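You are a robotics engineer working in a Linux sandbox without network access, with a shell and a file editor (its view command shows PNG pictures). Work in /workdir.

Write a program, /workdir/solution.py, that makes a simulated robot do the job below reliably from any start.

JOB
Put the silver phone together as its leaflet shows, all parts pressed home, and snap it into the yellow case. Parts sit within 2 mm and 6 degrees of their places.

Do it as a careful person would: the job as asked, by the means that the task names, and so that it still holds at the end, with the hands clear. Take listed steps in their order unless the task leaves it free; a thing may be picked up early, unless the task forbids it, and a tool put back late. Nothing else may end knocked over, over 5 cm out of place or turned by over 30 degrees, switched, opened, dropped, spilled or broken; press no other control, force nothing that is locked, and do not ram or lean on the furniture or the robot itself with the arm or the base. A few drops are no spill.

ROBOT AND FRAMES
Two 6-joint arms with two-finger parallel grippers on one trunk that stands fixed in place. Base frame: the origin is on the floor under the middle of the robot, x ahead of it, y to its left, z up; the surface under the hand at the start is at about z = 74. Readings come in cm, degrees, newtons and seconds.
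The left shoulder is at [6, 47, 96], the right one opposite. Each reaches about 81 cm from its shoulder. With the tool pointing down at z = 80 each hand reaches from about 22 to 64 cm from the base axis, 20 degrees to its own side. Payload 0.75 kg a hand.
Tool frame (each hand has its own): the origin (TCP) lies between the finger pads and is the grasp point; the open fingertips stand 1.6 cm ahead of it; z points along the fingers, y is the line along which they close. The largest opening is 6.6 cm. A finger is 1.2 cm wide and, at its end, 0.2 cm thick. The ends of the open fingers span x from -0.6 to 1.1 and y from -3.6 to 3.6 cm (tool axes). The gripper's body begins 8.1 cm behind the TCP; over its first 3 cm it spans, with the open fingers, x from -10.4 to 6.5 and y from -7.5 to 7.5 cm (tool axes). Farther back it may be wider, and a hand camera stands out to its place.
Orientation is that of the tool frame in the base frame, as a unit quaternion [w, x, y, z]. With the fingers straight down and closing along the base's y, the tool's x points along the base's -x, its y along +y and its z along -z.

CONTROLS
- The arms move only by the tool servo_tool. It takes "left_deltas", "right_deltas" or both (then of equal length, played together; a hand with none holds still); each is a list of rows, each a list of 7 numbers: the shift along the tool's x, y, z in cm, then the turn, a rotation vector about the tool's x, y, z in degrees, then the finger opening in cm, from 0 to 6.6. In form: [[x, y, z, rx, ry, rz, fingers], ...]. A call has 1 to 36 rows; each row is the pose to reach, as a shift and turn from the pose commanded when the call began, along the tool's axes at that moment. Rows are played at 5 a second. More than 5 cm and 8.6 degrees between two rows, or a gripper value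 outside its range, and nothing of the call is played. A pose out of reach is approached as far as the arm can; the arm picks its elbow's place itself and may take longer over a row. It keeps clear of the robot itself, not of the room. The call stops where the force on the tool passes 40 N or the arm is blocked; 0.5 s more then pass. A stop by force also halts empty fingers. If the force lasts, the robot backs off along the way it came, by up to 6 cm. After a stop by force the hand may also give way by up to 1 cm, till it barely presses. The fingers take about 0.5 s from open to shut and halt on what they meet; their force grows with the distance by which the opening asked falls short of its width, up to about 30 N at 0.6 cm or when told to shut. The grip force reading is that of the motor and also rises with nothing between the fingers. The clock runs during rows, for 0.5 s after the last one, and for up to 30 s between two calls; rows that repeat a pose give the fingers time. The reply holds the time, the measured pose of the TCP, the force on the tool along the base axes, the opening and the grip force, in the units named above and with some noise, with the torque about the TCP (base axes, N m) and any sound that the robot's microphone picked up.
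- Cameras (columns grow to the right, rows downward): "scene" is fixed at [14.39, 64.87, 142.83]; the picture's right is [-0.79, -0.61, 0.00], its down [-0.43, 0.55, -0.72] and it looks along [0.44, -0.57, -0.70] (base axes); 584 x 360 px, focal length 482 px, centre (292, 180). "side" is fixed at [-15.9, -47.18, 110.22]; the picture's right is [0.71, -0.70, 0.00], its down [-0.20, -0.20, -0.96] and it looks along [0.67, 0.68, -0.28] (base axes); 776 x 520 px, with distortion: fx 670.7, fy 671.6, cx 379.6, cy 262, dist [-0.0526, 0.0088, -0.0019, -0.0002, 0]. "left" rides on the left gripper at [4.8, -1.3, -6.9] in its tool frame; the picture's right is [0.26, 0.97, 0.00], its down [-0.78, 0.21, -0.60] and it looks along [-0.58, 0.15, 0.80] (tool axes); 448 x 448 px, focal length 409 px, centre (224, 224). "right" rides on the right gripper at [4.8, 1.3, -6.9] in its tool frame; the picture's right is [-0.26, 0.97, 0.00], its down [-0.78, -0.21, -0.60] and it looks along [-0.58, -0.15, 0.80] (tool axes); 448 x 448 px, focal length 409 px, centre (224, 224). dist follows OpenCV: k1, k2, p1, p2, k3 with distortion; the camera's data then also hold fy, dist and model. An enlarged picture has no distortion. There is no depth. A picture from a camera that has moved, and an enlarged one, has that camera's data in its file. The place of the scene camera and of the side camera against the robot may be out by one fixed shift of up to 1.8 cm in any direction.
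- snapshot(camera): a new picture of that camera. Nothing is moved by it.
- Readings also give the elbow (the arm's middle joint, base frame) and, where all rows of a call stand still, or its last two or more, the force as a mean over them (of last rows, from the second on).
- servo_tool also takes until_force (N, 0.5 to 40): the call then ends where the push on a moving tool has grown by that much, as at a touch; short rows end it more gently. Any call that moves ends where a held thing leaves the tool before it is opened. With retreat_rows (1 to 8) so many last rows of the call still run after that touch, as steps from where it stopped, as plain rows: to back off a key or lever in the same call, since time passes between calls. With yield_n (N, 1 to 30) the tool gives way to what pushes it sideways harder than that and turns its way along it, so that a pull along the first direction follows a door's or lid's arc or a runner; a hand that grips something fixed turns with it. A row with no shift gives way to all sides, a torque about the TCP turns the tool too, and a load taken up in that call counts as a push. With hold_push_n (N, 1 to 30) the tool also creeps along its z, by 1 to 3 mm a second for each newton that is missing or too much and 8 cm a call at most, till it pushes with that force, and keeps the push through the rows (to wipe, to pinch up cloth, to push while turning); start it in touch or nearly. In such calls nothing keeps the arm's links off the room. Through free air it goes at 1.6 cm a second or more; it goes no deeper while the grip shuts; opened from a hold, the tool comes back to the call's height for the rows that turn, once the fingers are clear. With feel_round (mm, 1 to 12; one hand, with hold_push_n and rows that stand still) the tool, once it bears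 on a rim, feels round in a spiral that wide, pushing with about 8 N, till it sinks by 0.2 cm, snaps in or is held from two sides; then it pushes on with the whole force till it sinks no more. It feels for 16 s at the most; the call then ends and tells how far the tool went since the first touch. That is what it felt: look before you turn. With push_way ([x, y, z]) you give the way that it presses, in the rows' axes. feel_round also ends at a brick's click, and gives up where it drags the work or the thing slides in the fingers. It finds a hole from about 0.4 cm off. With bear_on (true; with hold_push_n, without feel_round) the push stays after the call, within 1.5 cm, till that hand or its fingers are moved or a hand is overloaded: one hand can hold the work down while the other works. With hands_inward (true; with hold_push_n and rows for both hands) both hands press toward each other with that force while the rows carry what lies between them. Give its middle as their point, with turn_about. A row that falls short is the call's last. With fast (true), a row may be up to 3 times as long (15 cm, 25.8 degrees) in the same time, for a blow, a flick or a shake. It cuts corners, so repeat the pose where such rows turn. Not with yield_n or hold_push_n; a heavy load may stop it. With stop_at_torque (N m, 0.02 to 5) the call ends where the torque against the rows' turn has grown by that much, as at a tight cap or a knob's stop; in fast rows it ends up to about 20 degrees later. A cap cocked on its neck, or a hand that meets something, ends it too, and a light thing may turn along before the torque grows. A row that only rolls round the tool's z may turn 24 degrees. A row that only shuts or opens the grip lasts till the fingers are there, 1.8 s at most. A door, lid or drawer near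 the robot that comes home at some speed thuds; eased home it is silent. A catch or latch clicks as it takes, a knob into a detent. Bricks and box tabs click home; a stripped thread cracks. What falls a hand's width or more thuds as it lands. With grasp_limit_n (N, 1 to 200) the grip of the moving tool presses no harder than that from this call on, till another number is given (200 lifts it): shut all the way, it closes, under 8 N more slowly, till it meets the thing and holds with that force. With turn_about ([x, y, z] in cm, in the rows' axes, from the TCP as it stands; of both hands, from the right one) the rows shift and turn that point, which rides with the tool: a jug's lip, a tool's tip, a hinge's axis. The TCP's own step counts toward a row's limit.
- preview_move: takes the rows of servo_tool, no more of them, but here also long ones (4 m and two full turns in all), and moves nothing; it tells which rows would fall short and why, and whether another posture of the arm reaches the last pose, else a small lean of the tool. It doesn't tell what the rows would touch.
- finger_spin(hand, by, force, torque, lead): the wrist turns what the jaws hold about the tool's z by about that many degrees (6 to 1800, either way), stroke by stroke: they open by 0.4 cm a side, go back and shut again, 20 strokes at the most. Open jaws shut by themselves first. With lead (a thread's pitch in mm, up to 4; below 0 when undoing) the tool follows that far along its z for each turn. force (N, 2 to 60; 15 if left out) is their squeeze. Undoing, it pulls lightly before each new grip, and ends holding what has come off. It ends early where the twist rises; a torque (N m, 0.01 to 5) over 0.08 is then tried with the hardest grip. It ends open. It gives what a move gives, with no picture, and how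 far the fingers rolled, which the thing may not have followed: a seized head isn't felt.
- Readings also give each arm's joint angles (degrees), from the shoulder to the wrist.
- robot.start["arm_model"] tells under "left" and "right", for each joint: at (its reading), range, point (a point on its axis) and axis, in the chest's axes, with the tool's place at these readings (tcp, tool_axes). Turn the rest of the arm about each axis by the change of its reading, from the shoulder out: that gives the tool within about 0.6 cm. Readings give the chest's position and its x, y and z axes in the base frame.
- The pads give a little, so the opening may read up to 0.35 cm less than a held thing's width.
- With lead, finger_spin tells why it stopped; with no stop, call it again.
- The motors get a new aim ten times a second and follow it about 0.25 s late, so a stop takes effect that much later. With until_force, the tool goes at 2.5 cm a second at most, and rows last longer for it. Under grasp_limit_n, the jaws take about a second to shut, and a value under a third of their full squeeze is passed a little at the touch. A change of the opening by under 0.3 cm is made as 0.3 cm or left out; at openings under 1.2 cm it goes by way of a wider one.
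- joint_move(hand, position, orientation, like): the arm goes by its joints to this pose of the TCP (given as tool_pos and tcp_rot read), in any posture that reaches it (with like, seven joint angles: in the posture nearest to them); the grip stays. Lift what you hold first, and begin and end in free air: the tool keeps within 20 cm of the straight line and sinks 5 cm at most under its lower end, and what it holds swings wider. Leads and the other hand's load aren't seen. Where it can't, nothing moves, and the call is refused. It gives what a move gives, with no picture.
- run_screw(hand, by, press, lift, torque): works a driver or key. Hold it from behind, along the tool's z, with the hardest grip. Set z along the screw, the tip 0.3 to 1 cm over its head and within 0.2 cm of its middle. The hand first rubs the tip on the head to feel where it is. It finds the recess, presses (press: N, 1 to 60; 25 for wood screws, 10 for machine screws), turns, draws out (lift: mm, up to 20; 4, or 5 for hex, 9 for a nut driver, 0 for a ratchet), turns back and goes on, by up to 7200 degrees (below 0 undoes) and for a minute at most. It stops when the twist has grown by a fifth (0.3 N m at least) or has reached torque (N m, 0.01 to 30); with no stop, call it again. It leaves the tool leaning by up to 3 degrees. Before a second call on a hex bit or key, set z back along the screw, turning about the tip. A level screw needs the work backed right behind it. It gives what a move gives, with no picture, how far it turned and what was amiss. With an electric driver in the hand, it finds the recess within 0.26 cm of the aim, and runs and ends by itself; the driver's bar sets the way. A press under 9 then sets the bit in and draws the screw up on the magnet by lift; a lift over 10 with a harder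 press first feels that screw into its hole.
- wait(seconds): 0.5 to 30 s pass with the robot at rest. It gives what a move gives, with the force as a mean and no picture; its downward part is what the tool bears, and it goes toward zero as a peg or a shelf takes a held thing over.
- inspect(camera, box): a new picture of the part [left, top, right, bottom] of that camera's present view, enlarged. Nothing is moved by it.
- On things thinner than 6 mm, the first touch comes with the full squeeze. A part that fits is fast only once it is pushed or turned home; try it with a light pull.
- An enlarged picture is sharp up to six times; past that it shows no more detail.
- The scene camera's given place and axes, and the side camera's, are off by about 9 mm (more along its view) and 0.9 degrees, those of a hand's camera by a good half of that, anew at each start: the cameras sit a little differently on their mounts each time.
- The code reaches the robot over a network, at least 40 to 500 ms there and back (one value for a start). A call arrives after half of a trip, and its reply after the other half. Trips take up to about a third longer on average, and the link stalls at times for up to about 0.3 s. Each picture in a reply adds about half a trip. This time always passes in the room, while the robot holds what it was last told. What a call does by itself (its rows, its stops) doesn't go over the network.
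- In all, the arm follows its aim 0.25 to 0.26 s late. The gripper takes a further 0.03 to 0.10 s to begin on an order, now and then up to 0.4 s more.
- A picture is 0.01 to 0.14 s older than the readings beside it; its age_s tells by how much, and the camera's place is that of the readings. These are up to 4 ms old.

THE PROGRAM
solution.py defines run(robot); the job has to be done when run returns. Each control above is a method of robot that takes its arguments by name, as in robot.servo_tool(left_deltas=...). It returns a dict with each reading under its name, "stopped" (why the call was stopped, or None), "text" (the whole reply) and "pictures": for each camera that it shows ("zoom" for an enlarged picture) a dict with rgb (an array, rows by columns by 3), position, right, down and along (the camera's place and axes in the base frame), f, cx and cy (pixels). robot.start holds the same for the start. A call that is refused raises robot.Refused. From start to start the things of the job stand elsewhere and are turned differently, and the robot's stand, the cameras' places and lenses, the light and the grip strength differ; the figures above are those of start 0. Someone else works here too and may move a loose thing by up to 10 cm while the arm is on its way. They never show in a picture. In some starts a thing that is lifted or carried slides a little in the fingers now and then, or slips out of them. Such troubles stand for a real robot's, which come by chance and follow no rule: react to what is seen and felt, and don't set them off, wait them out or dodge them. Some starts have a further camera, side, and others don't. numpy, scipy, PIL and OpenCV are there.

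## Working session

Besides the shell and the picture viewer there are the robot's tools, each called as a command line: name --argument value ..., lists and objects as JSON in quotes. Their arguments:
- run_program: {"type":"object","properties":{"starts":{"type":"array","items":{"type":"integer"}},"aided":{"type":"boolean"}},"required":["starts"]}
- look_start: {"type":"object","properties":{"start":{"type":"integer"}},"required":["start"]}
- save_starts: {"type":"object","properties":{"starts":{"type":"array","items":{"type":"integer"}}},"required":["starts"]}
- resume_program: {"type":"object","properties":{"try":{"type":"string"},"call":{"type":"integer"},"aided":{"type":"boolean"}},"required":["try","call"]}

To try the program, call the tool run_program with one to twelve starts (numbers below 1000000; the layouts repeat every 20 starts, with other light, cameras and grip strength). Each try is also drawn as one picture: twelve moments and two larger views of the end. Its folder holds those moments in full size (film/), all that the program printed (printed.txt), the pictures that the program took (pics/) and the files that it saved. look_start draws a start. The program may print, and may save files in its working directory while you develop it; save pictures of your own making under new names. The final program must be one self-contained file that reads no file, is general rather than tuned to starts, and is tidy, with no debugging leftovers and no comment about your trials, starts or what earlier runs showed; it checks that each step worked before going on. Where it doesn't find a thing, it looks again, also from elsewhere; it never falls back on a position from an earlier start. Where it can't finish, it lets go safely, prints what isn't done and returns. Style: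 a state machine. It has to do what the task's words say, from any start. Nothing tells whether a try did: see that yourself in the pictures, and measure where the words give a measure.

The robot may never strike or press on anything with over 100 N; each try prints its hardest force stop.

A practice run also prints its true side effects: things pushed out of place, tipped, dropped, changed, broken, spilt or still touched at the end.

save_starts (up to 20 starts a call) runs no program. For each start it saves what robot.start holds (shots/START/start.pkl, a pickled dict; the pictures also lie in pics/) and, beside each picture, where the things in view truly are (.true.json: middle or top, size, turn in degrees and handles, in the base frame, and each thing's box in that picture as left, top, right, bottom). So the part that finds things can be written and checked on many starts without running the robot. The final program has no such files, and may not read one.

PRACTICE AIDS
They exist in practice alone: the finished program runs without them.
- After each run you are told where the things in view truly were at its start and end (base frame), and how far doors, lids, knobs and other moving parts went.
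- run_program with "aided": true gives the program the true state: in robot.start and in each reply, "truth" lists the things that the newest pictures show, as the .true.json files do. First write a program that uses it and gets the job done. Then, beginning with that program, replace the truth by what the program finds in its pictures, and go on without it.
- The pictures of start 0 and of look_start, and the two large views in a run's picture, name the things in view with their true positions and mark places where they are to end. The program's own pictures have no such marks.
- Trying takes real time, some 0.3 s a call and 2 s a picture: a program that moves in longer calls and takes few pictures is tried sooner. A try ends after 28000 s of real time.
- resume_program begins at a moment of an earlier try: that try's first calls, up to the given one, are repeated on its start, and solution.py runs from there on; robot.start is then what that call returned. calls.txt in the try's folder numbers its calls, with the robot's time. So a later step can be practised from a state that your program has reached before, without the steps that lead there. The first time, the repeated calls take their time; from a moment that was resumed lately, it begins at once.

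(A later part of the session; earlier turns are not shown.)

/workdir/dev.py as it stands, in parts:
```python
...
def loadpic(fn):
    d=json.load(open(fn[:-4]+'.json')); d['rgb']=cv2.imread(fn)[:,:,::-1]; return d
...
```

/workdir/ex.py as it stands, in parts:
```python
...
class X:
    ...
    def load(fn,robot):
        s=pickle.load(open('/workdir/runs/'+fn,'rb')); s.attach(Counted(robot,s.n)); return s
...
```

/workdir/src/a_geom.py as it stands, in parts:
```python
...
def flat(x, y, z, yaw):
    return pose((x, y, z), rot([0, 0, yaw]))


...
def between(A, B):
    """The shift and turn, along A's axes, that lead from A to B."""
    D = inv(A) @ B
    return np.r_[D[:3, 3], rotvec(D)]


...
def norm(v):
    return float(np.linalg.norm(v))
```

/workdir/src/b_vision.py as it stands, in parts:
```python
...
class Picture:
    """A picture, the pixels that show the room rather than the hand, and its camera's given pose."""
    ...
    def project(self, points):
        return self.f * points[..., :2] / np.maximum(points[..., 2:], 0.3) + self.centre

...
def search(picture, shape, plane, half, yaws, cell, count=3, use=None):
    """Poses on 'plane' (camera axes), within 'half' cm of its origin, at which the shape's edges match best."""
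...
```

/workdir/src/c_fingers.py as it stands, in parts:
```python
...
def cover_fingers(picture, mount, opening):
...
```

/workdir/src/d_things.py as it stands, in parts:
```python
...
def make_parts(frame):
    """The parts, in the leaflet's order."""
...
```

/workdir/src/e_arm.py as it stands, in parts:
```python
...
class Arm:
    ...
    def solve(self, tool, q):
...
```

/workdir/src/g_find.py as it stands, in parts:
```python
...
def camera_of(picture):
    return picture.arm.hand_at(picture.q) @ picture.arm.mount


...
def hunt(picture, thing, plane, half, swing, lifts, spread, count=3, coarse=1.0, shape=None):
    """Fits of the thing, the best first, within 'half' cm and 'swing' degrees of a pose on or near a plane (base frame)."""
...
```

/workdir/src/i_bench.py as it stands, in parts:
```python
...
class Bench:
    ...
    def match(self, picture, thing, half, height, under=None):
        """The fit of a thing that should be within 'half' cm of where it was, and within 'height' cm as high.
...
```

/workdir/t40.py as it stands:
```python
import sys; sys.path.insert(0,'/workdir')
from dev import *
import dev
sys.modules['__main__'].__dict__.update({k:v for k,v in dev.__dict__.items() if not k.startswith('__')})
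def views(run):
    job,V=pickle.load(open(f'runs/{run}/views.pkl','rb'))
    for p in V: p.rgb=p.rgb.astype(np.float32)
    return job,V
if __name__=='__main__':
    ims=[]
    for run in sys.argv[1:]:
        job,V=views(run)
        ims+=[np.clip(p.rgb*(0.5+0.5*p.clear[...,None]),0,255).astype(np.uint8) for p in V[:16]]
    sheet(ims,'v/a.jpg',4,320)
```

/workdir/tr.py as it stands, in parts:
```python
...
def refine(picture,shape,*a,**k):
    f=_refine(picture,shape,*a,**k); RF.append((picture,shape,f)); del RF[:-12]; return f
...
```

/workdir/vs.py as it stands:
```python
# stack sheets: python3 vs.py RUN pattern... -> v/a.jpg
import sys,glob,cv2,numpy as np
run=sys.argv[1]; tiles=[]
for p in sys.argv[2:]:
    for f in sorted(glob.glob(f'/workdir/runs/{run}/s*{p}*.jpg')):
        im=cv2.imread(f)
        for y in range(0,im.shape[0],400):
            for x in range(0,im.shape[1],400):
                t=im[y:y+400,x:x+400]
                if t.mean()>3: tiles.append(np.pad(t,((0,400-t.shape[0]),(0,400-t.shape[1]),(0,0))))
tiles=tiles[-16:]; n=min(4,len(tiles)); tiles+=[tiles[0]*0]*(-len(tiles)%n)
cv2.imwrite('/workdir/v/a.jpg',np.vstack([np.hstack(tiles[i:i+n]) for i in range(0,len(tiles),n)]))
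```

```bash
cd /workdir && for s in 84 87 90 91; do echo == $s; grep -n -B6 -A3 "measure failed charger" runs/073_start$s/log.txt | cut -c1-220 | head -50; done
```

```text
== 84
196-[320] t=480 PRESS charger
197-  [323] ease 0 calls [ 0.02  0.08 -0.18  0.24] -> [ 0.02  0.08 -0.18  0.24] -0.17923369088158836
198-  [324] heard: snap
199-  [325] bear 14 [-0.07 -0.06 -0.  ] low -0.03 [-0.6 -0.5 20.4]
200-[326] t=491 CHECK charger
201-  [328] see frame s0.95 v0.40 (29.79,-1.34,74.06) yaw -84.1 tilt 0.2 moved [-0.01 -0.04  0.02 -0.06  0.13  0.04] true [30.7, -1.3] z[74.0, 74.6] yaw -84.0 tilt 0
202:  measure failed charger 0.45 1.0 true [31.0, -6.5] z[74.1, 74.5] yaw -84.0 tilt 0
203-  TROUBLE the charging board isn't where it was
204-[328] t=492 BACK_OFF charger
205-[328] t=492 CHOOSE charger
206-  [333] see charger s0.83 v1.00 (30.23,-6.56,74.31) yaw -85.0 tilt 7.3 moved [ 0.05  0.13  0.12  7.1  -2.19 -0.89] true [31.0, -6.5] z[74.1, 74.5] yaw -84.0 tilt 0
207-  plan charger right turn 0 at [0.35 0.   0.12] lean 0 room 0.3 bite 0.28 cost 3.74 seat cpu 1.5
208-[333] t=495 CHECK charger
209-  [335] see frame s0.95 v0.40 (29.79,-1.35,74.06) yaw -84.1 tilt 0.1 moved [-0.   -0.02  0.01 -0.05  0.1   0.02] true [30.7, -1.3] z[74.0, 74.6] yaw -84.0 tilt 0
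210:  measure failed charger 0.58 1.0 true [31.0, -6.5] z[74.1, 74.5] yaw -84.0 tilt 0
211-  TROUBLE the charging board isn't where it was
212-[335] t=500 BACK_OFF charger
213-[335] t=500 CHOOSE charger
214-  [339] see charger s0.83 v1.00 (30.23,-6.55,74.31) yaw -85.1 tilt 7.3 moved [-0.01  0.01 -0.   -0.04 -0.43 -0.09] true [31.0, -6.5] z[74.1, 74.5] yaw -84.0 tilt 0
215-  plan charger right turn 0 at [0.35 0.   0.12] lean 0 room 0.3 bite 0.28 cost 3.74 seat cpu 1.1
216-[339] t=503 CHECK charger
217-  [341] see frame s0.94 v0.40 (29.80,-1.37,74.06) yaw -84.1 tilt 0.1 moved [ 0.02  0.01  0.02 -0.02  0.14 -0.01] true [30.7, -1.3] z[74.0, 74.6] yaw -84.0 tilt 0
218:  measure failed charger 0.59 1.0 true [31.0, -6.5] z[74.1, 74.5] yaw -84.0 tilt 0
219-  TROUBLE the charging board isn't where it was
220-[341] t=507 BACK_OFF charger
221-[341] t=507 CHOOSE charger
== 87
214-[332] t=528 PRESS charger
215-  [335] ease 0 calls [ 0.06  0.02 -0.23  0.14] -> [ 0.06  0.02 -0.23  0.14] -0.2272061022769094
216-  [336] heard: snap
217-  [337] bear 14 [-0.03 -0.1   0.01] low -0.08 [ 2.2  4.1 19.6]
218-[338] t=539 CHECK charger
219-  [340] see frame s0.94 v0.41 (30.54,-0.92,73.99) yaw -87.2 tilt 0.1 moved [ 0.01  0.02 -0.02 -0.01 -0.14  0.02] true [30.8, -0.3] z[74.0, 74.6] yaw -87.0 tilt 0
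220:  measure failed charger 0.45 1.0 true [30.8, -5.5] z[74.1, 74.5] yaw -87.0 tilt 0
221-  TROUBLE the charging board isn't where it was
222-[340] t=541 BACK_OFF charger
223-[340] t=541 CHOOSE charger
224-  [352] see charger s0.78 v1.00 (30.51,-6.09,74.21) yaw -88.0 tilt 6.5 moved [-0.03 -0.05  0.07  6.49 -0.02 -0.79] true [30.8, -5.5] z[74.1, 74.5] yaw -87.0 tilt 0
225-  plan charger right turn 0 at [ 0.3  -0.   -0.06] lean 12 room 1.4 bite 0.22 cost 3.40 seat cpu 3.5
226-[352] t=550 CHECK charger
227-  [354] see frame s0.95 v0.42 (30.56,-0.93,73.97) yaw -87.1 tilt 0.2 moved [ 0.01  0.03 -0.03  0.08 -0.15  0.02] true [30.8, -0.3] z[74.0, 74.6] yaw -87.0 tilt 0
228:  measure failed charger 0.53 1.0 true [30.8, -5.5] z[74.1, 74.5] yaw -87.0 tilt 0
229-  TROUBLE the charging board isn't where it was
230-[354] t=555 BACK_OFF charger
231-[354] t=555 CHOOSE charger
232-  [366] see charger s0.79 v1.00 (30.49,-6.43,75.03) yaw -88.0 tilt 5.2 moved [ 0.34  0.04  0.85 -4.76  5.1  -0.39] true [30.8, -5.5] z[74.1, 74.5] yaw -87.0 tilt 0
233-  plan charger right turn 0 at [ 0.3  -0.   -0.06] lean 12 room 1.4 bite 0.22 cost 3.40 seat cpu 3.6
234-[366] t=564 CHECK charger
235-  [368] see frame s0.93 v0.43 (30.56,-0.89,73.99) yaw -87.1 tilt 0.1 moved [-0.03  0.01 -0.02 -0.   -0.06 -0.  ] true [30.8, -0.3] z[74.0, 74.6] yaw -87.0 tilt 0
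236:  measure failed charger 0.58 1.0 true [30.8, -5.5] z[74.1, 74.5] yaw -87.0 tilt 0
237-  TROUBLE the charging board isn't where it was
238-[368] t=569 BACK_OFF charger
239-[368] t=569 CHOOSE charger
240-  [380] see charger s0.79 v1.00 (30.48,-6.46,75.02) yaw -87.9 tilt 6.4 moved [ 0.06 -0.02  0.01  0.22  1.27  0.09] true [30.8, -5.5] z[74.1, 74.5] yaw -87.0 tilt 0
241-  plan charger right turn 0 at [ 0.3  -0.   -0.06] lean 12 room 1.4 bite 0.22 cost 3.40 seat cpu 3.5
242-[380] t=578 CHECK charger
243-  [382] see frame s0.95 v0.43 (30.53,-0.92,73.99) yaw -87.2 tilt 0.2 moved [ 0.02 -0.03 -0.02  0.07 -0.15 -0.02] true [30.8, -0.3] z[74.0, 74.6] yaw -87.0 tilt 0
244:  measure failed charger 0.59 1.0 true [30.8, -5.5] z[74.1, 74.5] yaw -87.0 tilt 0
245-  TROUBLE the charging board isn't where it was
246-[382] t=584 BACK_OFF charger
247-[382] t=584 CHOOSE charger
248-  [394] see charger s0.78 v1.00 (30.48,-6.46,75.04) yaw -88.0 tilt 5.8 moved [-0.02  0.03  0.02 -0.35 -0.37 -0.03] true [30.8, -5.5] z[74.1, 74.5] yaw -87.0 tilt 0
249-  plan charger right turn 0 at [ 0.3  -0.   -0.06] lean 12 room 1.4 bite 0.22 cost 3.40 seat cpu 3.5
250-[394] t=592 CHECK charger
251-  [396] see frame s0.94 v0.43 (30.56,-0.92,74.00) yaw -87.2 tilt 0.1 moved [ 0.01  0.03 -0.    0.04 -0.11 -0.01] true [30.8, -0.3] z[74.0, 74.6] yaw -87.0 tilt 0
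252:  measure failed charger 0.58 1.0 true [30.8, -5.5] z[74.1, 74.5] yaw -87.0 tilt 0
253-  TROUBLE the charging board isn't where it was
254-[396] t=598 BACK_OFF charger
255-[396] t=598 CHOOSE charger
== 90
187-[289] t=471 PRESS charger
188-  [292] ease 0 calls [-0.    0.02 -0.15 -0.03] -> [-0.    0.02 -0.15 -0.03] -0.14749388045113676
189-  [293] heard: snap
190-  [294] bear 14 [-0.03 -0.04 -0.03] low -0.02 [ 2.4  4.2 20.7]
191-[295] t=483 CHECK charger
192-  [297] see frame s0.93 v0.49 (29.95,-2.81,74.00) yaw -85.4 tilt 0.2 moved [ 0.03  0.03 -0.    0.13 -0.1  -0.05] true [29.7, -3.0] z[74.0, 74.6] yaw -86.0 tilt 0
193:  measure failed charger 0.57 1.0 true [29.8, -8.2] z[74.1, 74.5] yaw -87.0 tilt 0
194-  TROUBLE the charging board isn't where it was
195-[297] t=484 BACK_OFF charger
196-[297] t=484 CHOOSE charger
197-  [309] see charger s0.80 v1.00 (30.06,-8.01,74.16) yaw -87.1 tilt 6.8 moved [ 0.   -0.08  0.02  6.49 -1.2  -1.63] true [29.8, -8.2] z[74.1, 74.5] yaw -87.0 tilt 0
198-  plan charger right turn 0 at [-0.   -0.   -0.19] lean 0 room 1.4 bite 0.29 cost 1.15 seat cpu 3.7
199-[309] t=494 CHECK charger
200-  [311] see frame s0.94 v0.48 (29.93,-2.80,73.98) yaw -85.4 tilt 0.2 moved [ 0.   -0.01 -0.02  0.11 -0.06 -0.01] true [29.7, -3.0] z[74.0, 74.6] yaw -86.0 tilt 0
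201:  measure failed charger 0.6 1.0 true [29.8, -8.2] z[74.1, 74.5] yaw -87.0 tilt 0
202-  TROUBLE the charging board isn't where it was
203-[311] t=500 BACK_OFF charger
204-[311] t=500 CHOOSE charger
== 91
210-[318] t=448 PRESS charger
211-  [322] ease 1 calls [ 0.12  0.06 -0.14 -0.1 ] -> [ 0.    0.06 -0.05  0.16] -0.054858277284154155
212-  [323] heard: snap
213-  [324] bear 14 [-0.12 -0.08 -0.04] low -0.05 [ 2.2  2.2 20.4]
214-[325] t=460 CHECK charger
215-  [327] see frame s0.91 v0.44 (30.13,4.70,74.04) yaw -91.5 tilt 0.1 moved [0.02 0.01 0.01 0.13 0.03 0.02] true [30.2, 5.3] z[74.0, 74.6] yaw -91.0 tilt 0
216:  measure failed charger 0.59 1.0 true [29.8, 0.1] z[74.1, 74.5] yaw -91.0 tilt 0
217-  TROUBLE the charging board isn't where it was
218-[327] t=461 BACK_OFF charger
219-[327] t=461 CHOOSE charger
```

```bash
cd /workdir && ls runs/073_start87 | grep -i charger | head -30; python3 vs.py 073_start87 0338_check 0340_choose 0352_check 0354_choose; cp v/a.jpg v/b.jpg; python3 vs.py 073_start84 0326_check 0328_choose 0333_check 31_check; grep -c "" runs/073_start87/log.txt
```

```text
s0288_grasp_charger.jpg
s0303_lower_charger.jpg
s0326_check_charger.jpg
s0338_check_charger.jpg
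s0340_choose_charger.jpg
s0352_check_charger.jpg
s0354_choose_charger.jpg
s0366_check_charger.jpg
s0368_choose_charger.jpg
s0380_check_charger.jpg
s0382_choose_charger.jpg
s0394_check_charger.jpg
s0396_choose_charger.jpg
s0408_check_charger.jpg
442
```

View /workdir/v/b.jpg

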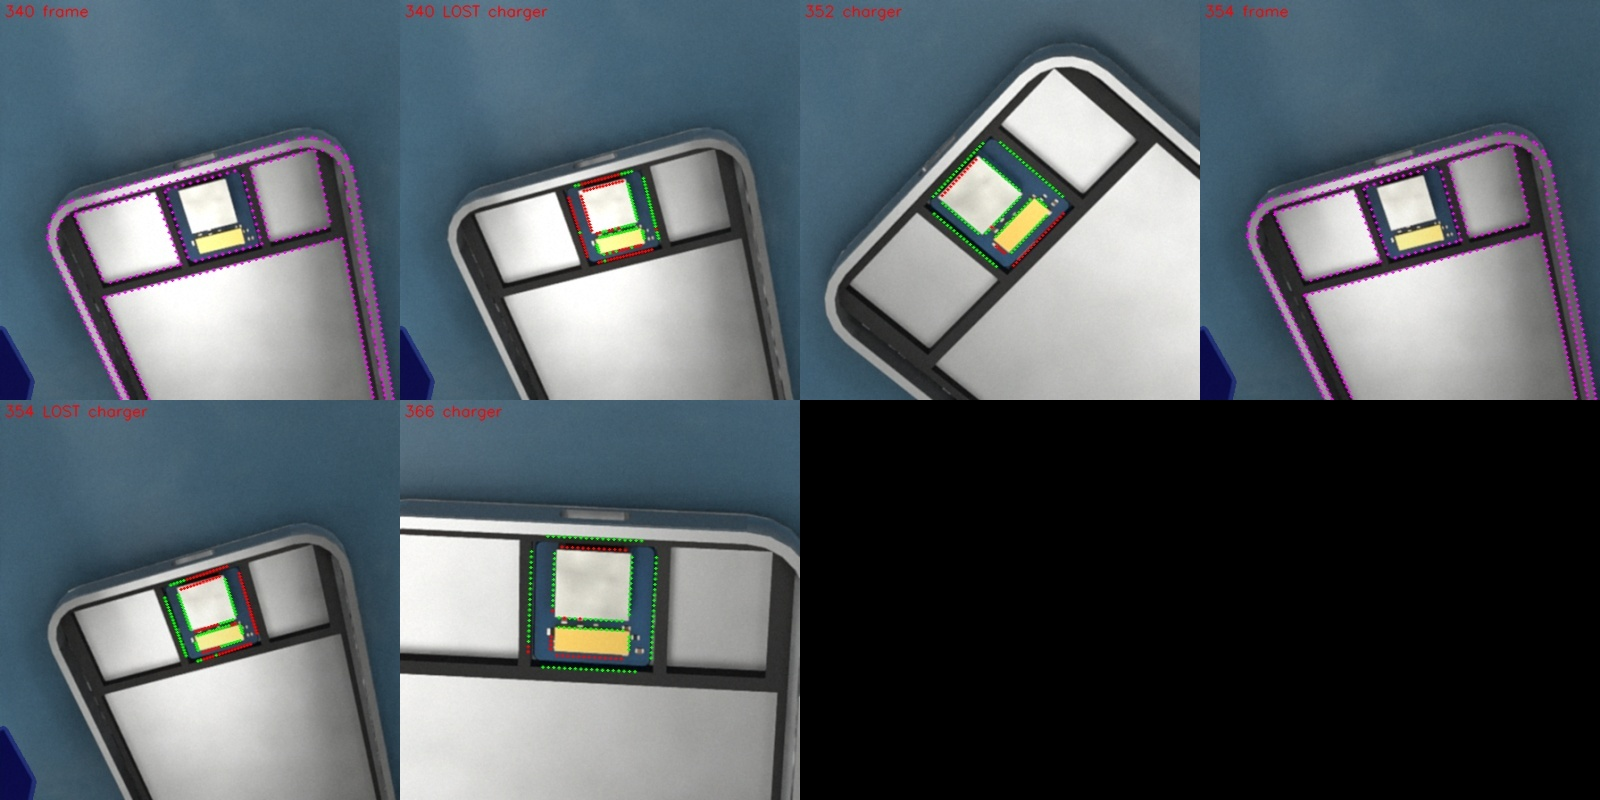

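```bash
cd /workdir; grep -n "1.605" old/src_ctx*/d_things.py | cut -c1-170; grep -n "navy" *.py | head; ls t*.py | tr '\n' ' '; cat dev.py; cat ed.py
```

```text
old/src_ctx10/d_things.py:170:        Outline(box(0, 0, 1.605, 1.459, 0.1), 0.096, "blue", 0.05), Outline(box(-0.451, 0, 0.31, 0.92), 0.222, "yellow", 0.096),
old/src_ctx11/d_things.py:188:        Outline(box(0, 0, 1.605, 1.459, 0.1), 0.096, "navy", 0.05), Outline(box(-0.451, 0, 0.31, 0.92), 0.222, "yellow", 0.096),
old/src_ctx6/d_things.py:154:        Outline(box(0, 0, 1.605, 1.459, 0.1), 0.096, "blue", 0.05), Outline(box(-0.451, 0, 0.31, 0.92), 0.222, "yellow", 0.096),
old/src_ctx7/d_things.py:166:        Outline(box(0, 0, 1.605, 1.459, 0.1), 0.096, "blue", 0.05), Outline(box(-0.451, 0, 0.31, 0.92), 0.222, "yellow", 0.096),
old/src_ctx8/d_things.py:168:        Outline(box(0, 0, 1.605, 1.459, 0.1), 0.096, "blue", 0.05), Outline(box(-0.451, 0, 0.31, 0.92), 0.222, "yellow", 0.096),
old/src_ctx9/d_things.py:168:        Outline(box(0, 0, 1.605, 1.459, 0.1), 0.096, "blue", 0.05), Outline(box(-0.451, 0, 0.31, 0.92), 0.222, "yellow", 0.096),
t1.py t2.py t20.py t21.py t3.py t30.py t31.py t32.py t33.py t4.py t40.py t41.py t42.py t43.py t44.py t45.py t46.py t47.py t48.py t5.py t50.py t51.py t6.py t7.py t8.py t9.py tr.py import glob,pickle,sys
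for _f in sorted(glob.glob('/workdir/src/[a-w]_*.py')): exec(compile(open(_f).read(),_f,'exec'))
from vu import sheet
def draw(pic,shape,T,found=None,crop=True,size=None,r=1):
    im=pic.rgb.astype(np.uint8).copy()
    im[pic.clear==0]=im[pic.clear==0]//2+np.array([0,0,60],np.uint8)
    P,vis=shape.seen_from(inv(T)[:3,3]); px=pic.project(carry(T,P))
    x0=y0=0; k=1
    if crop:
        lo=np.maximum(px.min(0)-25,0).astype(int); hi=np.minimum(px.max(0)+25,im.shape[1::-1]).astype(int)
        if (hi-lo).min()>10: im=im[lo[1]:hi[1],lo[0]:hi[0]]; px=px-lo
    if size:
        k=size/max(im.shape[:2]); im=cv2.resize(im,None,fx=k,fy=k,interpolation=cv2.INTER_CUBIC if k>1 else cv2.INTER_AREA); px=(px+.5)*k-.5
    im=np.ascontiguousarray(im)
    for j in np.flatnonzero(vis):
        c=(255,0,255) if found is None else (0,255,255) if np.isnan(found[j]) else (0,255,0) if found[j]>.5 else (255,0,0)
        cv2.circle(im,tuple(np.round(px[j].clip(-9999,9999)*16).astype(int).tolist()),int(r*16),c,-1,cv2.LINE_AA,4)
    return im
def truthT(t): return flat(t['centre'][0],t['centre'][1],t['foot_top_z'][0],t['yaw'])
def ortho(pic,T,z,half,cell,grid=1.0):
    v,c=from_above(pic,T@pose((0,0,z)),half,cell); v=np.ascontiguousarray(v[::-1].astype(np.uint8)); n=len(v)
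    for k in range(-int(half/grid),int(half/grid)+1):
        p=int(round(n//2+k*grid/cell))
        for j in range(-int(half/grid),int(half/grid)+1):
            q=int(round(n//2+j*grid/cell)); cv2.drawMarker(v,(p,q),(255,0,0) if k and j else (0,255,0),cv2.MARKER_CROSS,5,1)
    return v
def Q(q): return Rotation.from_quat([q[1],q[2],q[3],q[0]]).as_matrix()
import json,time
np.set_printoptions(precision=2,suppress=True,linewidth=200)
def loadpic(fn):
    d=json.load(open(fn[:-4]+'.json')); d['rgb']=cv2.imread(fn)[:,:,::-1]; return d
def truth_of(n):
    out={}
    for f in glob.glob(f'/workdir/shots/{n%20}/pics/*.true.json'):
        d=json.load(open(f))
        for t in (d if isinstance(d,list) else d['things']):
            if 'yaw' in t: out[t['name'],round(t['centre'][1]/20) if 'square parts' in t['name'] else 0]=t
    return list(out.values())
def offline(n,run='022'):
    class R: start=pickle.load(open(f'/workdir/shots/{n}/start.pkl','rb'))
    A={s:Arm(R,s) for s in ('left','right')}
    P=[A[f.split('_')[-1][:-4]].adopt(Picture(loadpic(f))) for f in sorted(glob.glob(f'/workdir/runs/{run}_start{n}/pics/*.png')) if f.split('_')[-1][:-4] in A]
    return R,A,P
def sub(f,a,b,n=1):
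    f='/workdir/src/'+f if '/' not in f else f
    s=open(f).read(); assert s.count(a)>=1,(f,a); open(f,'w').write(s.replace(a,b,n))
```

```bash
cd /workdir && cat src/e_arm.py src/f_map.py src/h_chart.py
```

```text
# ---------------------------------------------------------------- an arm

JOINTS = [0, 1, 3, 4, 5, 6]     # waist, shoulder, elbow, forearm roll, wrist pitch and roll among the readings
STIFFNESS = np.array([430, 430, 520, 700, 700, 700])    # N cm for each degree that a joint is short of its aim
SAG = np.array([[0, -0.07, -0.22, 0, -0.03, 0], [0, -0.0284, 0, 0, 0, 0]])          # degrees by which a joint's aim must lead it
FRICTION = np.array([[0.15, 0.42, 0.42, 0.18, 0.29, 0.23], [0, 0.0153, 0, 0, 0, 0]])    # and more to move it; fixed and for each cm of reach
NIMBLE = np.array([0.17, 0.15, 0.15, 0.35, 0.35, 1.5])      # how freely each joint is used for the last millimetres
URGE = np.array([1.0, 0.95, 0.8, 0.9, 0.8, 0.6])            # the share of its friction by which it is then led
SLIGHT = np.array([0.04, 0.07, 0.07, 0.08, 0.11, 0.12])     # and the step under which that share is less
TRUNK_EDGE = (17.8, 82)                 # x and z of the trunk's front edge, which can stand over the table
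TRUNK_FRONT, TRUNK_TOP = 17.3, 92       # the robot keeps these points of its gripper (tool axes) out of its trunk
GRIPPER = np.array([(x, y * side, z) for side in (1, -1) for x, y, z in
                    [(6.4, 3, -8.9), (2.5, 8, -8.9), (-2.5, 8, -8.9), (-6.2, 3, -8.9), (-10.4, 2, -15)]])


def off_trunk(tool):
    points = carry(tool, GRIPPER)
    return np.maximum(points[:, 0] - TRUNK_FRONT, points[:, 2] - TRUNK_TOP).min()


class Trouble(Exception):
    """A step can't go on as planned."""


class Arm:
    """One arm. 'hand' is where the fingertips truly are: the readings, mended by what the camera has shown."""

    def __init__(self, robot, side):
        self.robot, self.side = robot, side
        start, model = robot.start, robot.start["arm_model"][side]
        chest = pose(start["chest position"], np.array(start["chest axes"]).T)
        axes = np.array(model["axis"])[JOINTS] @ chest[:3, :3].T
        self.axes = axes / np.linalg.norm(axes, axis=1, keepdims=True)
        self.pivots = carry(chest, np.array(model["point"])[JOINTS])
        self.shoulder = self.pivots[1]
        self.home, self.limits = np.array(model["at"])[JOINTS], np.array(model["range"])[JOINTS]
        self.home_tool = self.tool_of(start)
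        self.errors = np.zeros(15)      # of the joints' zeros, of the fingertips' place on the wrist and of the shoulder's place
        self.q = self.home
        self.read(start)
        self.aim, self.aim_known, self.grip, self.parked = self.tool, False, OPEN, False
        self.berth = flat(26, math.copysign(34, self.shoulder[1]), 100, 0) @ DOWN       # where it waits
        self.snaps = 0      # that were heard while this arm moved, less those that popped open again
        self.load, self.held = None, None       # the thing between the fingers, and its pose in the hand's axes
        picture = Picture(start["pictures"][side])
        self.given_mount = inv(self.tool) @ picture.given
        self.lens = picture
        self.mount = inv(find_mount(picture, self.opening, inv(TIP) @ self.given_mount).T)

    # Readings and geometry.

    def tool_of(self, reply):
        w, x, y, z = reply[self.side + "_tcp_rot"]
        return pose(reply[self.side + "_tool_pos"], Rotation.from_quat([x, y, z, w]).as_matrix())

    def read(self, reply):
        self.tool, self.clock = self.tool_of(reply), reply["clock"]
        self.q = self.solve(self.tool, np.array(reply[self.side + "_joint angles"])[JOINTS])
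        self.opening = reply[self.side + "_grip_width"]
        self.force = np.array(reply[self.side + "_wrist_force"])

    def chain(self, q):
        """The tool's pose at these joint angles, and its change with each of them."""
        T, axes, pivots = np.eye(4), [], []
        for axis, pivot, angle in zip(self.axes, self.pivots, q - self.home):
            axes.append(T[:3, :3] @ axis)
            pivots.append(carry(T, pivot))
            R = rot(axis * angle)
            T = T @ pose(pivot - R @ pivot, R)
        T = T @ self.home_tool
        return T, np.c_[np.radians(np.cross(axes, T[:3, 3] - pivots)), axes].T

    def solve(self, tool, q):
        for _ in range(25):
            T, J = self.chain(q)
            miss = np.r_[tool[:3, 3] - T[:3, 3], rotvec(tool @ inv(T))]
            if norm(miss) < 1e-4:
                break
            step = np.linalg.solve(J.T @ J + 1e-6 * np.eye(6), J.T @ miss)
            q = q + step * min(1, 20 / np.abs(step).max())
        return q

    def hand_at(self, q, errors=None):
        errors = self.errors if errors is None else errors
        return pose(errors[12:]) @ nudge(self.chain(q + errors[:6])[0] @ TIP, errors[6:12])

    @property
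    def hand(self):
        return self.hand_at(self.q)

    def levers(self, point):
        """How far this point, riding on the hand, moves for a degree of each joint."""
        tool, J = self.chain(self.q + self.errors[:6])
        return J[:3] + np.radians(np.cross(J[3:].T, point - self.errors[12:] - tool[:3, 3])).T

    def stretch(self, hand):
        """How far the wrist is from the shoulder with the fingertips there."""
        return norm(carry(hand, (0, 0, -21.6)) - self.shoulder)

    def bearing(self, point):
        return math.degrees(math.atan2(point[1] - self.shoulder[1], point[0] - self.shoulder[0]))

    def angles_for(self, hand, spare=0.0):
        """The joint readings that put the fingertips there with so many degrees to spare, or None."""
        if self.stretch(hand) > 62:
            return None
        tool = pose(-self.errors[12:]) @ hand @ inv(nudge(TIP, self.errors[6:12]))
        q = np.array([self.home[0], 25, 85, 0, 70, self.home[5]])
        q[0] += wrap(self.bearing(carry(hand, (0, 0, -21.6))) - self.bearing(self.chain(q)[0][:3, 3])) * self.axes[0, 2]
        T, J = self.chain(q)
        q[5] += yaw_of(tool @ inv(T)) * np.sign(J[5, 5])
        q = self.solve(tool, q)
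        if norm(between(self.chain(q)[0], tool)) > 0.01:
            return None
        q = wrap(q - self.errors[:6])
        room = np.minimum(q - self.limits[:, 0], self.limits[:, 1] - q).min()
        free = room > 2 + spare / 4 and q[2] > 18 + spare and q[4] > 8 + spare / 2
        return q if free and off_trunk(self.chain(q)[0]) > 0.4 + spare / 15 else None

    # Moves.

    def play(self, aims, grip=None, **options):
        """Sends the tool through these commanded poses."""
        self.grip = self.grip if grip is None else float(np.clip(grip, 0, OPEN))
        path = [self.aim]
        for aim in aims:
            last, step = path[-1], between(path[-1], aim)
            count = max(1, math.ceil(norm(step[:3]) / 4.7), math.ceil(norm(step[3:]) / 8.2))
            path += [nudge(last, step * k / count) for k in range(1, count + 1)]
        for first in range(1, len(path), 20):
            part = path[first:first + 20]
            rows = [[*map(float, between(self.aim, T)), self.grip] for T in part]
            reply = self.robot.servo_tool(**{self.side + "_deltas": rows}, **options)
            self.read(reply)
            self.aim = part[-1]
            self.snaps += sum(line.count("snap") - line.count("pop") for line in reply["text"].splitlines() if line.startswith("heard"))
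            if reply["stopped"] or "as far as the arm can" in reply["text"]:
                self.aim, self.aim_known = self.tool, False
                raise Trouble(reply["stopped"] or "the " + self.side + " arm fell short")

    def command(self, q, way=0):
        """The pose to command for these joint angles, with each joint led by that share of its friction."""
        reach = (1, norm((carry(self.chain(q)[0], (0, 0, -20)) - self.shoulder)[:2]))
        return self.chain(q + reach @ SAG + way * (reach @ FRICTION))[0]

    def reset_aim(self):
        """Goes a little higher by the joints, through free air. The commanded pose is known afterwards."""
        q = self.angles_for(raised(self.hand, 2))
        self.aim = self.command(self.q if q is None else q)
        x, y, z, w = Rotation.from_matrix(self.aim[:3, :3]).as_quat().tolist()
        self.read(self.robot.joint_move(hand=self.side, position=self.aim[:3, 3].tolist(), orientation=[w, x, y, z],
                                        like=self.robot.start[self.side + "_joint angles"]))
        self.aim_known = True

    def glide(self, hand, grip=None, stride=4.0):
        """Takes the fingertips there along a straight line, and leaves the joints at rest."""
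        goal = self.angles_for(hand)
        if goal is None:
            raise Trouble("the " + self.side + " arm can't reach that far")
        start, (A, B) = self.q, (self.tool, self.chain(goal)[0])
        count = max(1, math.ceil(norm(B[:3, 3] - A[:3, 3]) / stride), math.ceil(np.abs(goal - start).max() / 7))
        path = [start]
        for t in np.arange(1, count + 1) / count:
            q = start + t * (goal - start)
            tool = pose(A[:3, 3] + t * (B[:3, 3] - A[:3, 3]), self.chain(q)[0][:3, :3])
            while t < 1 and off_trunk(tool) < 0.6:
                tool[0, 3] += 0.2
            straight = self.solve(tool, q)
            path.append(straight if np.abs(straight - q).max() < 30 and straight[2] > 15 else q)
        ways = np.clip(np.diff(path, axis=0) / 0.1, -1, 1)
        aims = [self.command(q, way) for q, way in zip(path[1:], ways)]
        self.play(aims + [self.command(goal, 0.9 * ways[-1])] * (1 if stride < 2 else 2) + [self.command(goal)], grip)

    def ease(self, hand, across, upward, point=(0, 0, 0), turn=1.0, tries=20):
        """Eases a point of the hand to its place in this pose, to within so many cm and degrees.

        Gives how far it dipped below that place on the way, or infinity if it didn't get there."""
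        trim, lows = np.zeros(6), []
        for _ in range(tries):
            here = carry(self.hand, point)
            miss, twist = carry(hand, point) - here, rotvec(hand @ inv(self.hand))
            lows.append(miss[2])
            if norm(miss[:2]) < across and abs(miss[2]) < upward and abs(twist[2]) < turn:
                return max(lows)
            if len(lows) > 4 and max(lows[-4:]) < -0.13 and lows[-1] < lows[-4] + 0.1:      # it stands on something
                break
            scale = np.array([0.05, 0.05, 0.05, 0.5, 0.5, 0.3])
            effects = np.r_[self.levers(here), self.chain(self.q)[1][3:]] / scale[:, None]
            step = np.linalg.lstsq(np.r_[effects, np.diag(1 / NIMBLE)], np.r_[np.r_[miss, twist] / scale, np.zeros(6)], rcond=None)[0]
            goal, lead = self.q + step, URGE * np.clip(step / SLIGHT, -1, 1)
            # The arm ignores very small changes of its command, so the shoulder's aim is first moved within its friction.
            wake = np.r_[lead[0], lead[1] - math.copysign(0.35, lead[1]), lead[2:]]
            self.play([self.command(goal + trim, way) for way in (wake, lead, lead, 0)])
            trim = np.clip(trim + 0.6 * (goal - self.q), -1.5, 1.5)
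        return math.inf

    def jaws(self, grip, **options):
        self.play([self.aim] * 2, grip, **options)

    def clasp(self, grasp, squeeze):
        self.jaws(min(grasp.opening, grasp.width + 0.4))
        self.jaws(0, grasp_limit_n=squeeze)

    def holds(self, width):
        return self.grip == 0 and self.opening > 0.05 and abs(self.opening - width) < 0.45

    def bear_down(self, hand, forces):
        """Presses straight down there with each force in turn until something snaps, and only then eases off.

        Gives the height of the fingertips at the hardest push."""
        q, snaps = self.angles_for(hand), self.snaps
        lead = np.degrees(self.levers(hand[:3, 3]).T @ (0, 0, -1)) / STIFFNESS
        for before, force in zip([0, *forces], forces):
            goals = [q + push * lead for push in [*np.linspace(before, force, 6), force, force]]
            self.play([self.command(goal, np.clip((goal - self.q) / 0.4, -1, 1)) for goal in goals])
            if self.snaps > snaps:
                break
        low = self.hand[2, 3]
        self.play([self.command(q + share * force * lead) for share in (0.6, 0.3, 0)])
        return low

    # Pictures.

    def look(self, points=None):
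        """A picture of the hand's camera, enlarged round these points (base frame) if any are given."""
        if points is None:
            picture = Picture(self.robot.snapshot(camera=self.side)["pictures"][self.side])
        else:
            size = len(self.lens.rgb)
            pixels = self.lens.project(carry(inv(self.hand @ self.mount), points)).clip(0, size)
            half = int(np.clip(np.ptp(pixels, axis=0).max() / 2 + 12, size / 12 + 1, size / 2))
            u, v = np.clip((pixels.min(0) + pixels.max(0)) / 2, half, size - half).astype(int).tolist()
            reply = self.robot.inspect(camera=self.side, box=[u - half, v - half, u + half, v + half])
            picture = Picture(reply["pictures"]["zoom"])
        return self.adopt(picture)

    def adopt(self, picture):
        picture.arm, picture.q = self, self.solve(picture.given @ inv(self.given_mount), self.q)
        cover_fingers(picture, self.mount, self.opening)
        camera = self.hand_at(picture.q) @ self.mount
        x, z = camera[0, 3] - TRUNK_EDGE[0], camera[2, 3] - TRUNK_EDGE[1]
        if x < 5 and z > 1:
            picture.cover_beyond((z, 0, -x) @ camera[:3, :3])
        return picture

    def viewpoint(self, point, distance, swing=0.0):
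        """A pose of the hand from which its camera looks at this point, as nearly from above as the arm allows."""
        for lean in (14, 7, 0, -10, -20, -30):
            hand = flat(0, 0, 0, self.bearing(point) + swing) @ pose(turn=rot([0, lean, 0])) @ DOWN
            hand[:3, 3] = point - carry(hand @ self.mount, (0, 0, distance))
            if self.angles_for(hand, 10) is not None:
                return hand
        return None


# ---------------------------------------------------------------- where things lie, and how the arms err

ARM_DOUBT = np.array([1.5, 1, 1, 3, 3, 3, 0.1, 0.1, 0.1, 0.5, 0.5, 0.7, 0.5, 0.5, 0.2])
PLAY = np.array([0.07, 0.07, 0.07, 0.15, 0.15, 0.15])       # what a calibrated hand may still be out by
SIZE_DOUBT = 0.0006     # by how much a thing may look too large, in radians


class Map:
    """A Kalman filter over the errors of both arms and the poses of the things."""

    def __init__(self, arms, things):
        self.arms, self.things = arms, things
        self.slot = {arm: np.arange(15) + 15 * k for k, arm in enumerate(arms)}
        self.slot.update({thing: np.arange(6) + 15 * len(arms) + 6 * k for k, thing in enumerate(things)})
        self.doubt = np.diag(np.r_[np.tile(ARM_DOUBT, len(arms)), np.ones(6 * len(things))] ** 2)

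    def place(self, thing, T, spread):
        i = self.slot[thing]
        self.doubt[i], self.doubt[:, i] = 0, 0
        self.doubt[i, i] = np.square(spread)
        thing.T = T

    def loosen(self, item, spread):
        i = self.slot[item]
        self.doubt[i, i] += np.square(spread)

    def predict(self, arm, q, thing):
        """The thing in the camera's axes, its change with the filter's state, and the covariance of the hand's play."""
        hand = arm.hand_at(q)
        T = inv(hand @ arm.mount) @ thing.T
        H = np.zeros((6, len(self.doubt)))
        H[:, self.slot[thing]] = np.eye(6)
        H[:, self.slot[arm]] = np.transpose([between(T, inv(arm.hand_at(q, arm.errors + step) @ arm.mount) @ thing.T)
                                             for step in 0.01 * np.eye(15)]) / 0.01
        G = H[:, self.slot[arm][6:12]]
        return T, H, G @ np.diag(PLAY ** 2) @ G.T

    def spread(self, arm, q, thing):
        T, H, play = self.predict(arm, q, thing)
        return np.sqrt(np.diag(H @ self.doubt @ H.T + play))

    def learn(self, arm, q, thing, found):
        """Takes in a fit of the thing in a picture from these joint angles."""
        info, pull = found.info / 6, found.pull / 6
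        total = np.zeros(len(self.doubt))
        for _ in range(3):
            T, H, play = self.predict(arm, q, thing)
            ray = np.r_[inv(T)[:3, 3], 0, 0, 0]
            play += np.outer(ray, ray) * (SIZE_DOUBT * norm(ray) / thing.size.max()) ** 2
            gain = self.doubt @ H.T @ np.linalg.inv(np.eye(6) + info @ (H @ self.doubt @ H.T + play))
            step = gain @ (info @ (between(T, found.T) + H @ total) + pull) - total
            total += step
            for item in self.arms:
                item.errors = item.errors + step[self.slot[item]]
            for item in self.things:
                if item.T is not None:
                    item.T = nudge(item.T, step[self.slot[item]])
        self.doubt -= gain @ info @ H @ self.doubt
        self.doubt = (self.doubt + self.doubt.T) / 2


# ---------------------------------------------------------------- the table, and what else stands on it

CELL = 0.5      # the pitch of a grid over the table
GRID = np.mgrid[12:80:CELL, -60:60:CELL].transpose(1, 2, 0)
TALL = 20.0             # how high a strange thing is taken to stand
LEAFLET_SLOPE = 1.3     # the leaflet is a white card that leans back
BERTHS = {0: 4, 1: 2, 2: 0.8, 3.5: 0.12}      # the cost of each point of a hand that comes within so many cm of them
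HULL = np.array([(x, y * side, z) for side in (1, -1) for x, y, z in [(0, 3.6, 0), (0, 6, -5), (6.5, 2, -8.5)] + [
    (x, y, z) for z in (-9.7, -15) for x, y in [(6.5, 3), (2.5, 8), (-2.5, 8), (-6.2, 3), (-10.8, 2), (0, 4)]]])


def cells_in(*outlines):
    cells = np.zeros(GRID.shape[:2], np.uint8)
    for outline in outlines:
        cv2.fillConvexPoly(cells, np.round((outline - GRID[0, 0])[:, ::-1] / CELL * 16).astype(np.int32), 1, shift=4)
    return cells > 0


def at_spots(values, spots):
    cells = np.round((spots - GRID[0, 0]) / CELL).astype(int).clip(0, np.array(GRID.shape[:2]) - 1)
    return values[cells[..., 0], cells[..., 1]]


def reshaped(values, how, radius):
    size = 2 * round(radius / CELL) + 1
    kernel = cv2.getStructuringElement(cv2.MORPH_ELLIPSE, (size, size))
    return cv2.morphologyEx(values.astype(np.float32), how, kernel).astype(values.dtype)


class Chart:
    """Where the pictures have shown the table to be bare, the job's own things apart, and how high other things may stand."""

    def __init__(self):
        self.bare = np.zeros(GRID.shape[:2], bool)      # at the last look
        self.low = self.bare.copy()                     # at any look
        self.shade = np.zeros(GRID.shape[:2])           # brightness against the table's; 0 where it hasn't been seen
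        self.skylines = {}

    def note(self, picture, things):
        own = cells_in(*[thing.footprint(1.2) for thing in things])
        area = cells_in(cv2.convexHull(np.vstack([thing.footprint(5) for thing in things])).reshape(-1, 2))
        spots = np.dstack([GRID, np.full(own.shape, TABLE)]).reshape(-1, 3)
        pixels = picture.project(carry(inv(camera_of(picture)), spots))
        shown = picture.shows(pixels).reshape(own.shape)
        if np.sum(shown & area & ~own) < 100:
            return
        colour = picture.blurred(1)[tuple(pixels[shown.ravel()].astype(int).T[::-1])] + 3
        table = np.median(colour[(area & ~own)[shown]], axis=0)
        self.shade[shown] = colour.sum(1) / table.sum()
        self.bare[shown] = np.linalg.norm(colour / colour.sum(1, keepdims=True) - table / table.sum(), axis=1) < 0.06
        self.bare = self.bare & (self.shade > 0.55) | own
        self.low |= self.bare

        strange = reshaped((self.shade > 0) & ~self.low & (np.cumsum(self.low, axis=0) > 4), cv2.MORPH_OPEN, 1)
        leaflet = strange & reshaped(strange & (self.shade > 1.3), cv2.MORPH_CLOSE, 6)
        tall = reshaped(strange & ~leaflet, cv2.MORPH_OPEN, 1)
        tall |= reshaped(tall, cv2.MORPH_DILATE, 6) & (self.shade == 0)
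        heights = np.maximum(TALL * tall, LEAFLET_SLOPE * CELL * np.cumsum(leaflet, axis=0) * leaflet)
        self.skylines = {berth: reshaped(heights, cv2.MORPH_DILATE, berth) for berth in BERTHS}

    def crowding(self, hand):
        """The cost of bringing a hand this near to things that stand high."""
        points = carry(hand, HULL)
        heights = np.maximum(points[:, 2] - TABLE, 1.5)
        return sum(BERTHS[berth] * np.sum(heights < at_spots(skyline, points[:, :2])) for berth, skyline in self.skylines.items())
```

```bash
cd /workdir && ls runs/073_start87/pics | sed -n '1,6p;200,206p'; ls runs/073_start87/pics | wc -l; sed -n '338,342p' runs/073_start87/calls.txt | cut -c1-200; for f in t45.py t46.py t47.py t48.py t50.py; do echo "## $f"; head -12 $f | cut -c1-200; done; grep -l "charger" runs/06*/log.txt | xargs grep -h -A0 "held s0\.[3-6].*" | head -20 | cut -c1-200
```

```text
000_left.json
000_left.png
000_right.json
000_right.png
000_scene.json
000_scene.png
294_zoom.png
300_zoom.json
300_zoom.png
303_left.json
303_left.png
305_zoom.json
305_zoom.png
468
338 539.1 s servo_tool
339 540.7 s servo_tool
340 540.9 s inspect
341 543.9 s servo_tool
342 544.1 s snapshot
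## t45.py
from t40 import *
job,V=views('055_start49'); b=job.bench; L,R=b.arms
print(L.limits.T, L.home, R.home)
def facing(p,az,el,roll):
    z=np.array([np.cos(np.radians(az))*np.cos(np.radians(el)),np.sin(np.radians(az))*np.cos(np.radians(el)),np.sin(np.radians(el))])
    x=np.array([0,0,1.])-z*z[2]; x/=norm(x)
    return pose(p,np.c_[x,np.cross(z,x),z])@flat(0,0,0,roll)
for p in [(35,0,86),(42,0,86),(48,0,86),(42,0,95)]:
  for arm,az in ((L,-90),(R,90)):
    for el in (0,-20):
      print(p,arm.side,el,[ (r,None if (q:=arm.angles_for(facing(p,az,el,r),5)) is None else q.round().astype(int).tolist()) for r in (0,90,180,270)])
## t46.py
import glob,re,sys
for f in sorted(glob.glob('/workdir/runs/*/log.txt')):
    run=f.split('/')[3]
    if run[:3]<sys.argv[1]: continue
    L=open(f).read().split('\n'); lie=None
    for i,l in enumerate(L):
        if l.startswith('  LIE'): lie=l
        m=re.match(r'\[(\d+)\] t=\d+ SET_RIGHT (\w+)',l)
        if m:
            kind='slide'; plan=''; res='?'; tr=''
            for x in L[i+1:]:
                if x.startswith('  plan') and not plan: w=x.split(); plan=f"t{w[4]} bite {x.split('bite ')[1][:4]}"
## t47.py
import glob,re,sys,collections
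C=collections.Counter(); S=collections.Counter(); nruns=0
for f in sorted(glob.glob('/workdir/runs/*/log.txt')):
    run=f.split('/')[3]
    if run[:3]<'047' or run[:3] in ('056','057','058','059','061','062'): continue
    L=open(f).read().split('\n'); st=None; plan=['','?']; ev=[]; n=0
    for i,l in enumerate(L):
        m=re.match(r'\[(\d+)\] t=(\d+) (\w+) (\S+)',l)
        if m: st=m; 
        if m and m[3]=='LOWER': C[plan[1]]+=1; n+=1
        if l.startswith('  plan'): plan=l.split()
        if 'TROUBLE' in l and ('left the tool' in l or 'slipped' in l):
## t48.py
from t40 import *
job,V=views('060_start40'); b=job.bench
P=np.array([48.3,-6.1,75.3])+(b.battery.T[:3,3]-[46.9,-4.6,74.4])*(1,1,0)
print(b.battery.T[:3,3],len(V)); ims=[]
for p in V[:40]:
    px=p.project(carry(inv(camera_of(p)),[P]))[0]
    if (px>40).all() and (px<408).all() and p.shows(px[None])[0]:
        u,v=px.astype(int); ims.append(cv2.resize(p.rgb[v-40:v+40,u-40:u+40].astype(np.uint8),(400,400),interpolation=cv2.INTER_CUBIC))
sheet(ims[:4],'v/a.jpg',4,400)
## t50.py
from t40 import *
job,name,truth=pickle.load(open('runs/060_start40/ck_290.pkl','rb')); exec(open('patch.py').read())
b=job.bench; L,R=b.arms; th=job.steps[0]; th.turn_over()
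for giver,taker in ((L,R),(R,L)):
  for g in th.grasps:
    if g.opening-g.width>1 and g.lean in (0,12,-22,35):
        giver.held=inv(g.hand); t=time.time()
        try:
            a,c=job.planner.meeting(giver,taker); print(giver.side,round(yaw_of(g.hand@DOWN)),g.lean,a[:3,3],a[:3,2],c[:3,2],'dot y',round(a[:3,1]@c[:3,1],2),giver.angles_for(a).round(),taker.angles_f
        except Trouble as e: print(giver.side,g.lean,e)
  [175] held s0.68 v0.79 moved [ 0.01 -0.05  0.06 -0.95 -2.2  -0.65] opening 1.85 (31.48,5.85,74.78) yaw -96.7 tilt 2.3 true [31.1, 5.7] z[74.6, 75.0] yaw -96.0 tilt 6
--
  [429] held s0.50 v0.53 moved [0. 0. 0. 0. 0. 0.] opening 1.55 (38.14,-0.17,86.31) yaw -0.0 tilt 89.8 true [38.0, -0.3] z[85.6, 87.1] yaw 0.0 tilt 90
--
  [433] held s0.50 v0.53 moved [0. 0. 0. 0. 0. 0.] opening 1.55 (38.26,0.03,86.30) yaw -0.1 tilt 89.9 true [38.2, -0.2] z[85.6, 87.0] yaw 0.0 tilt 90
--
  [437] held s0.53 v0.66 moved [0. 0. 0. 0. 0. 0.] opening 1.55 (38.04,-0.12,86.02) yaw -0.3 tilt 89.5 true [37.9, -0.3] z[85.3, 86.8] yaw 0.0 tilt 90
--
  [581] held s0.63 v0.63 moved [  0.09  -0.01  -0.11  -1.84 -21.62   0.5 ] opening 1.41 (38.33,0.26,86.07) yaw -20.8 tilt 87.9 true [38.1, -0.1] z[85.4, 86.9] yaw 178.0 tilt 90
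--
  [404] held s0.68 v0.57 moved [ 0.09  0.02 -0.12  1.27 -1.    1.08] opening 0.78 (34.37,9.06,77.29) yaw 95.7 tilt 2.7 true [34.4, 8.9] z[77.3, 77.8] yaw 95.0 tilt 1
--
  [125] held s0.68 v0.79 moved [ 0.   -0.01  0.   -0.12 -0.55 -0.11] opening 1.85 (31.44,10.28,74.87) yaw -91.4 tilt 0.6 true [32.8, 10.5] z[74.8, 75.0] yaw -91.0 tilt 1
```

```bash
cd /workdir && cat > t52.py <<'P'
# charger contrast test on stored pictures
from dev import *
import dev,re,os
W={'navy':(-1.1,-.1,.45),'blue':(-.7,0,.7),'mid':(-1.0,-.05,.75),'mid2':(-1.2,0,.95)}
rows=[]
for d in sorted(glob.glob('runs/073_*')+glob.glob('runs/06[3-8]_*')):
    if not os.path.exists(d+'/log.txt'): continue
    ck=None; seen=set()
    for l in open(d+'/log.txt'):
        m=re.match(r'\[(\d+)\] t=\d+ (\w+) (\w+)',l)
        if m: ck,st,key=int(m[1]),m[2],m[3]; continue
        m=re.match(r'  \[(\d+)\] (see frame|held|see charger) ',l)
        if not m or key!='charger': continue
        kind={('CHECK','see frame'):'pocket',('LOWER','held'):'held',('TAKE_OVER','held'):'passed',('CHOOSE','see charger'):'seek',('GRASP','see charger'):'riser'}.get((st,m[2]))
        if not kind or (kind,ck) in seen or sum(k==kind for k,_ in seen)>1: continue
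        seen.add((kind,ck)); n=int(m[1])
        f=glob.glob(f'{d}/pics/{n:03d}_zoom.png')
        if not f or not os.path.exists(f'{d}/ck_{ck}.pkl'): continue
        try: job,_,_=pickle.load(open(f'{d}/ck_{ck}.pkl','rb'))
        except Exception as e: continue
        if job.steps[0].face_down and kind!='passed': continue
        p=Picture(loadpic(f[0])); arm=min(job.bench.arms,key=lambda a:0 if a is job.arm else 1)
        mm=re.search(r'\((\S+),(\S+),(\S+)\) yaw (\S+) tilt (\S+)',l); T=flat(*map(float,mm.groups()[:4]))
        if float(mm[5])>30: continue
        if kind=='pocket': T=T@job.steps[0].seat
        th=make_parts(job.bench.frame)[4]
        best=None
        for a in job.bench.arms:
            q=a.solve(p.given@inv(a.given_mount),a.home); p.arm,p.q=a,q
            if not np.isfinite(q).all(): continue
            C=inv(camera_of(p))@T; e=norm(p.project(C[:3,3])-224)
            if best is None or e<best[0]: best=(e,a,q)
        _,p.arm,p.q=best
        if kind=='held': cover_fingers(p,p.arm.mount,job.arm.opening)
        out=[]
        for k,w in W.items():
            dev.WEIGHTS[KEYS.index('navy')]=w
            fs=hunt(p,th,T,1,4,(-.12,0,.12),(.3,.3,.07,4,4,3),2)+[refine(p,th.shape,inv(camera_of(p))@T,(.3,.3,.07,4,4,3),.2)]
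            g=max(fs,key=lambda f:f.merit); out.append((g.score,*between(T,camera_of(p)@g.T)[[0,1,3,4]]))
        rows.append((kind,d[5:],n,np.array(out)))
for kind in ('pocket','held','riser','seek','passed'):
    R=[r for r in rows if r[0]==kind]
    if not R: continue
    A=np.array([r[3] for r in R]); print(kind,len(R))
    for j,k in enumerate(W): print('  ',k,'scores',np.sort(A[:,j,0])[:8],'mean %.2f'%A[:,j,0].mean(),'rms',np.sqrt((A[:,j,1:]**2).mean(0)))
P
time python3 t52.py
```

```text
pocket 4
   navy scores [0.   0.   0.   0.43] mean 0.11 rms [0.97 0.87 2.88 0.82]
   blue scores [0.   0.   0.   0.43] mean 0.11 rms [0.94 0.86 3.   1.62]
   mid scores [0.   0.   0.   0.43] mean 0.11 rms [0.94 0.86 2.94 1.58]
   mid2 scores [0.   0.   0.   0.38] mean 0.10 rms [0.93 0.86 3.16 1.24]
riser 5
   navy scores [0. 0. 0. 0. 0.] mean 0.00 rms [0.96 0.96 0.   0.  ]
   blue scores [0. 0. 0. 0. 0.] mean 0.00 rms [0.96 0.96 0.   0.  ]
   mid scores [0. 0. 0. 0. 0.] mean 0.00 rms [0.96 0.96 0.   0.  ]
   mid2 scores [0. 0. 0. 0. 0.] mean 0.00 rms [0.96 0.96 0.   0.  ]
seek 4
   navy scores [0.   0.   0.6  0.63] mean 0.31 rms [0.5  0.52 3.15 2.  ]
   blue scores [0.   0.   0.53 0.62] mean 0.29 rms [0.7  0.71 3.41 1.57]
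   mid scores [0.   0.   0.52 0.57] mean 0.27 rms [0.5  0.52 3.25 1.54]
   mid2 scores [0.   0.   0.49 0.58] mean 0.27 rms [0.5  0.52 3.51 1.48]
real	0m4.398s
user	0m4.060s
sys	0m0.246s
```

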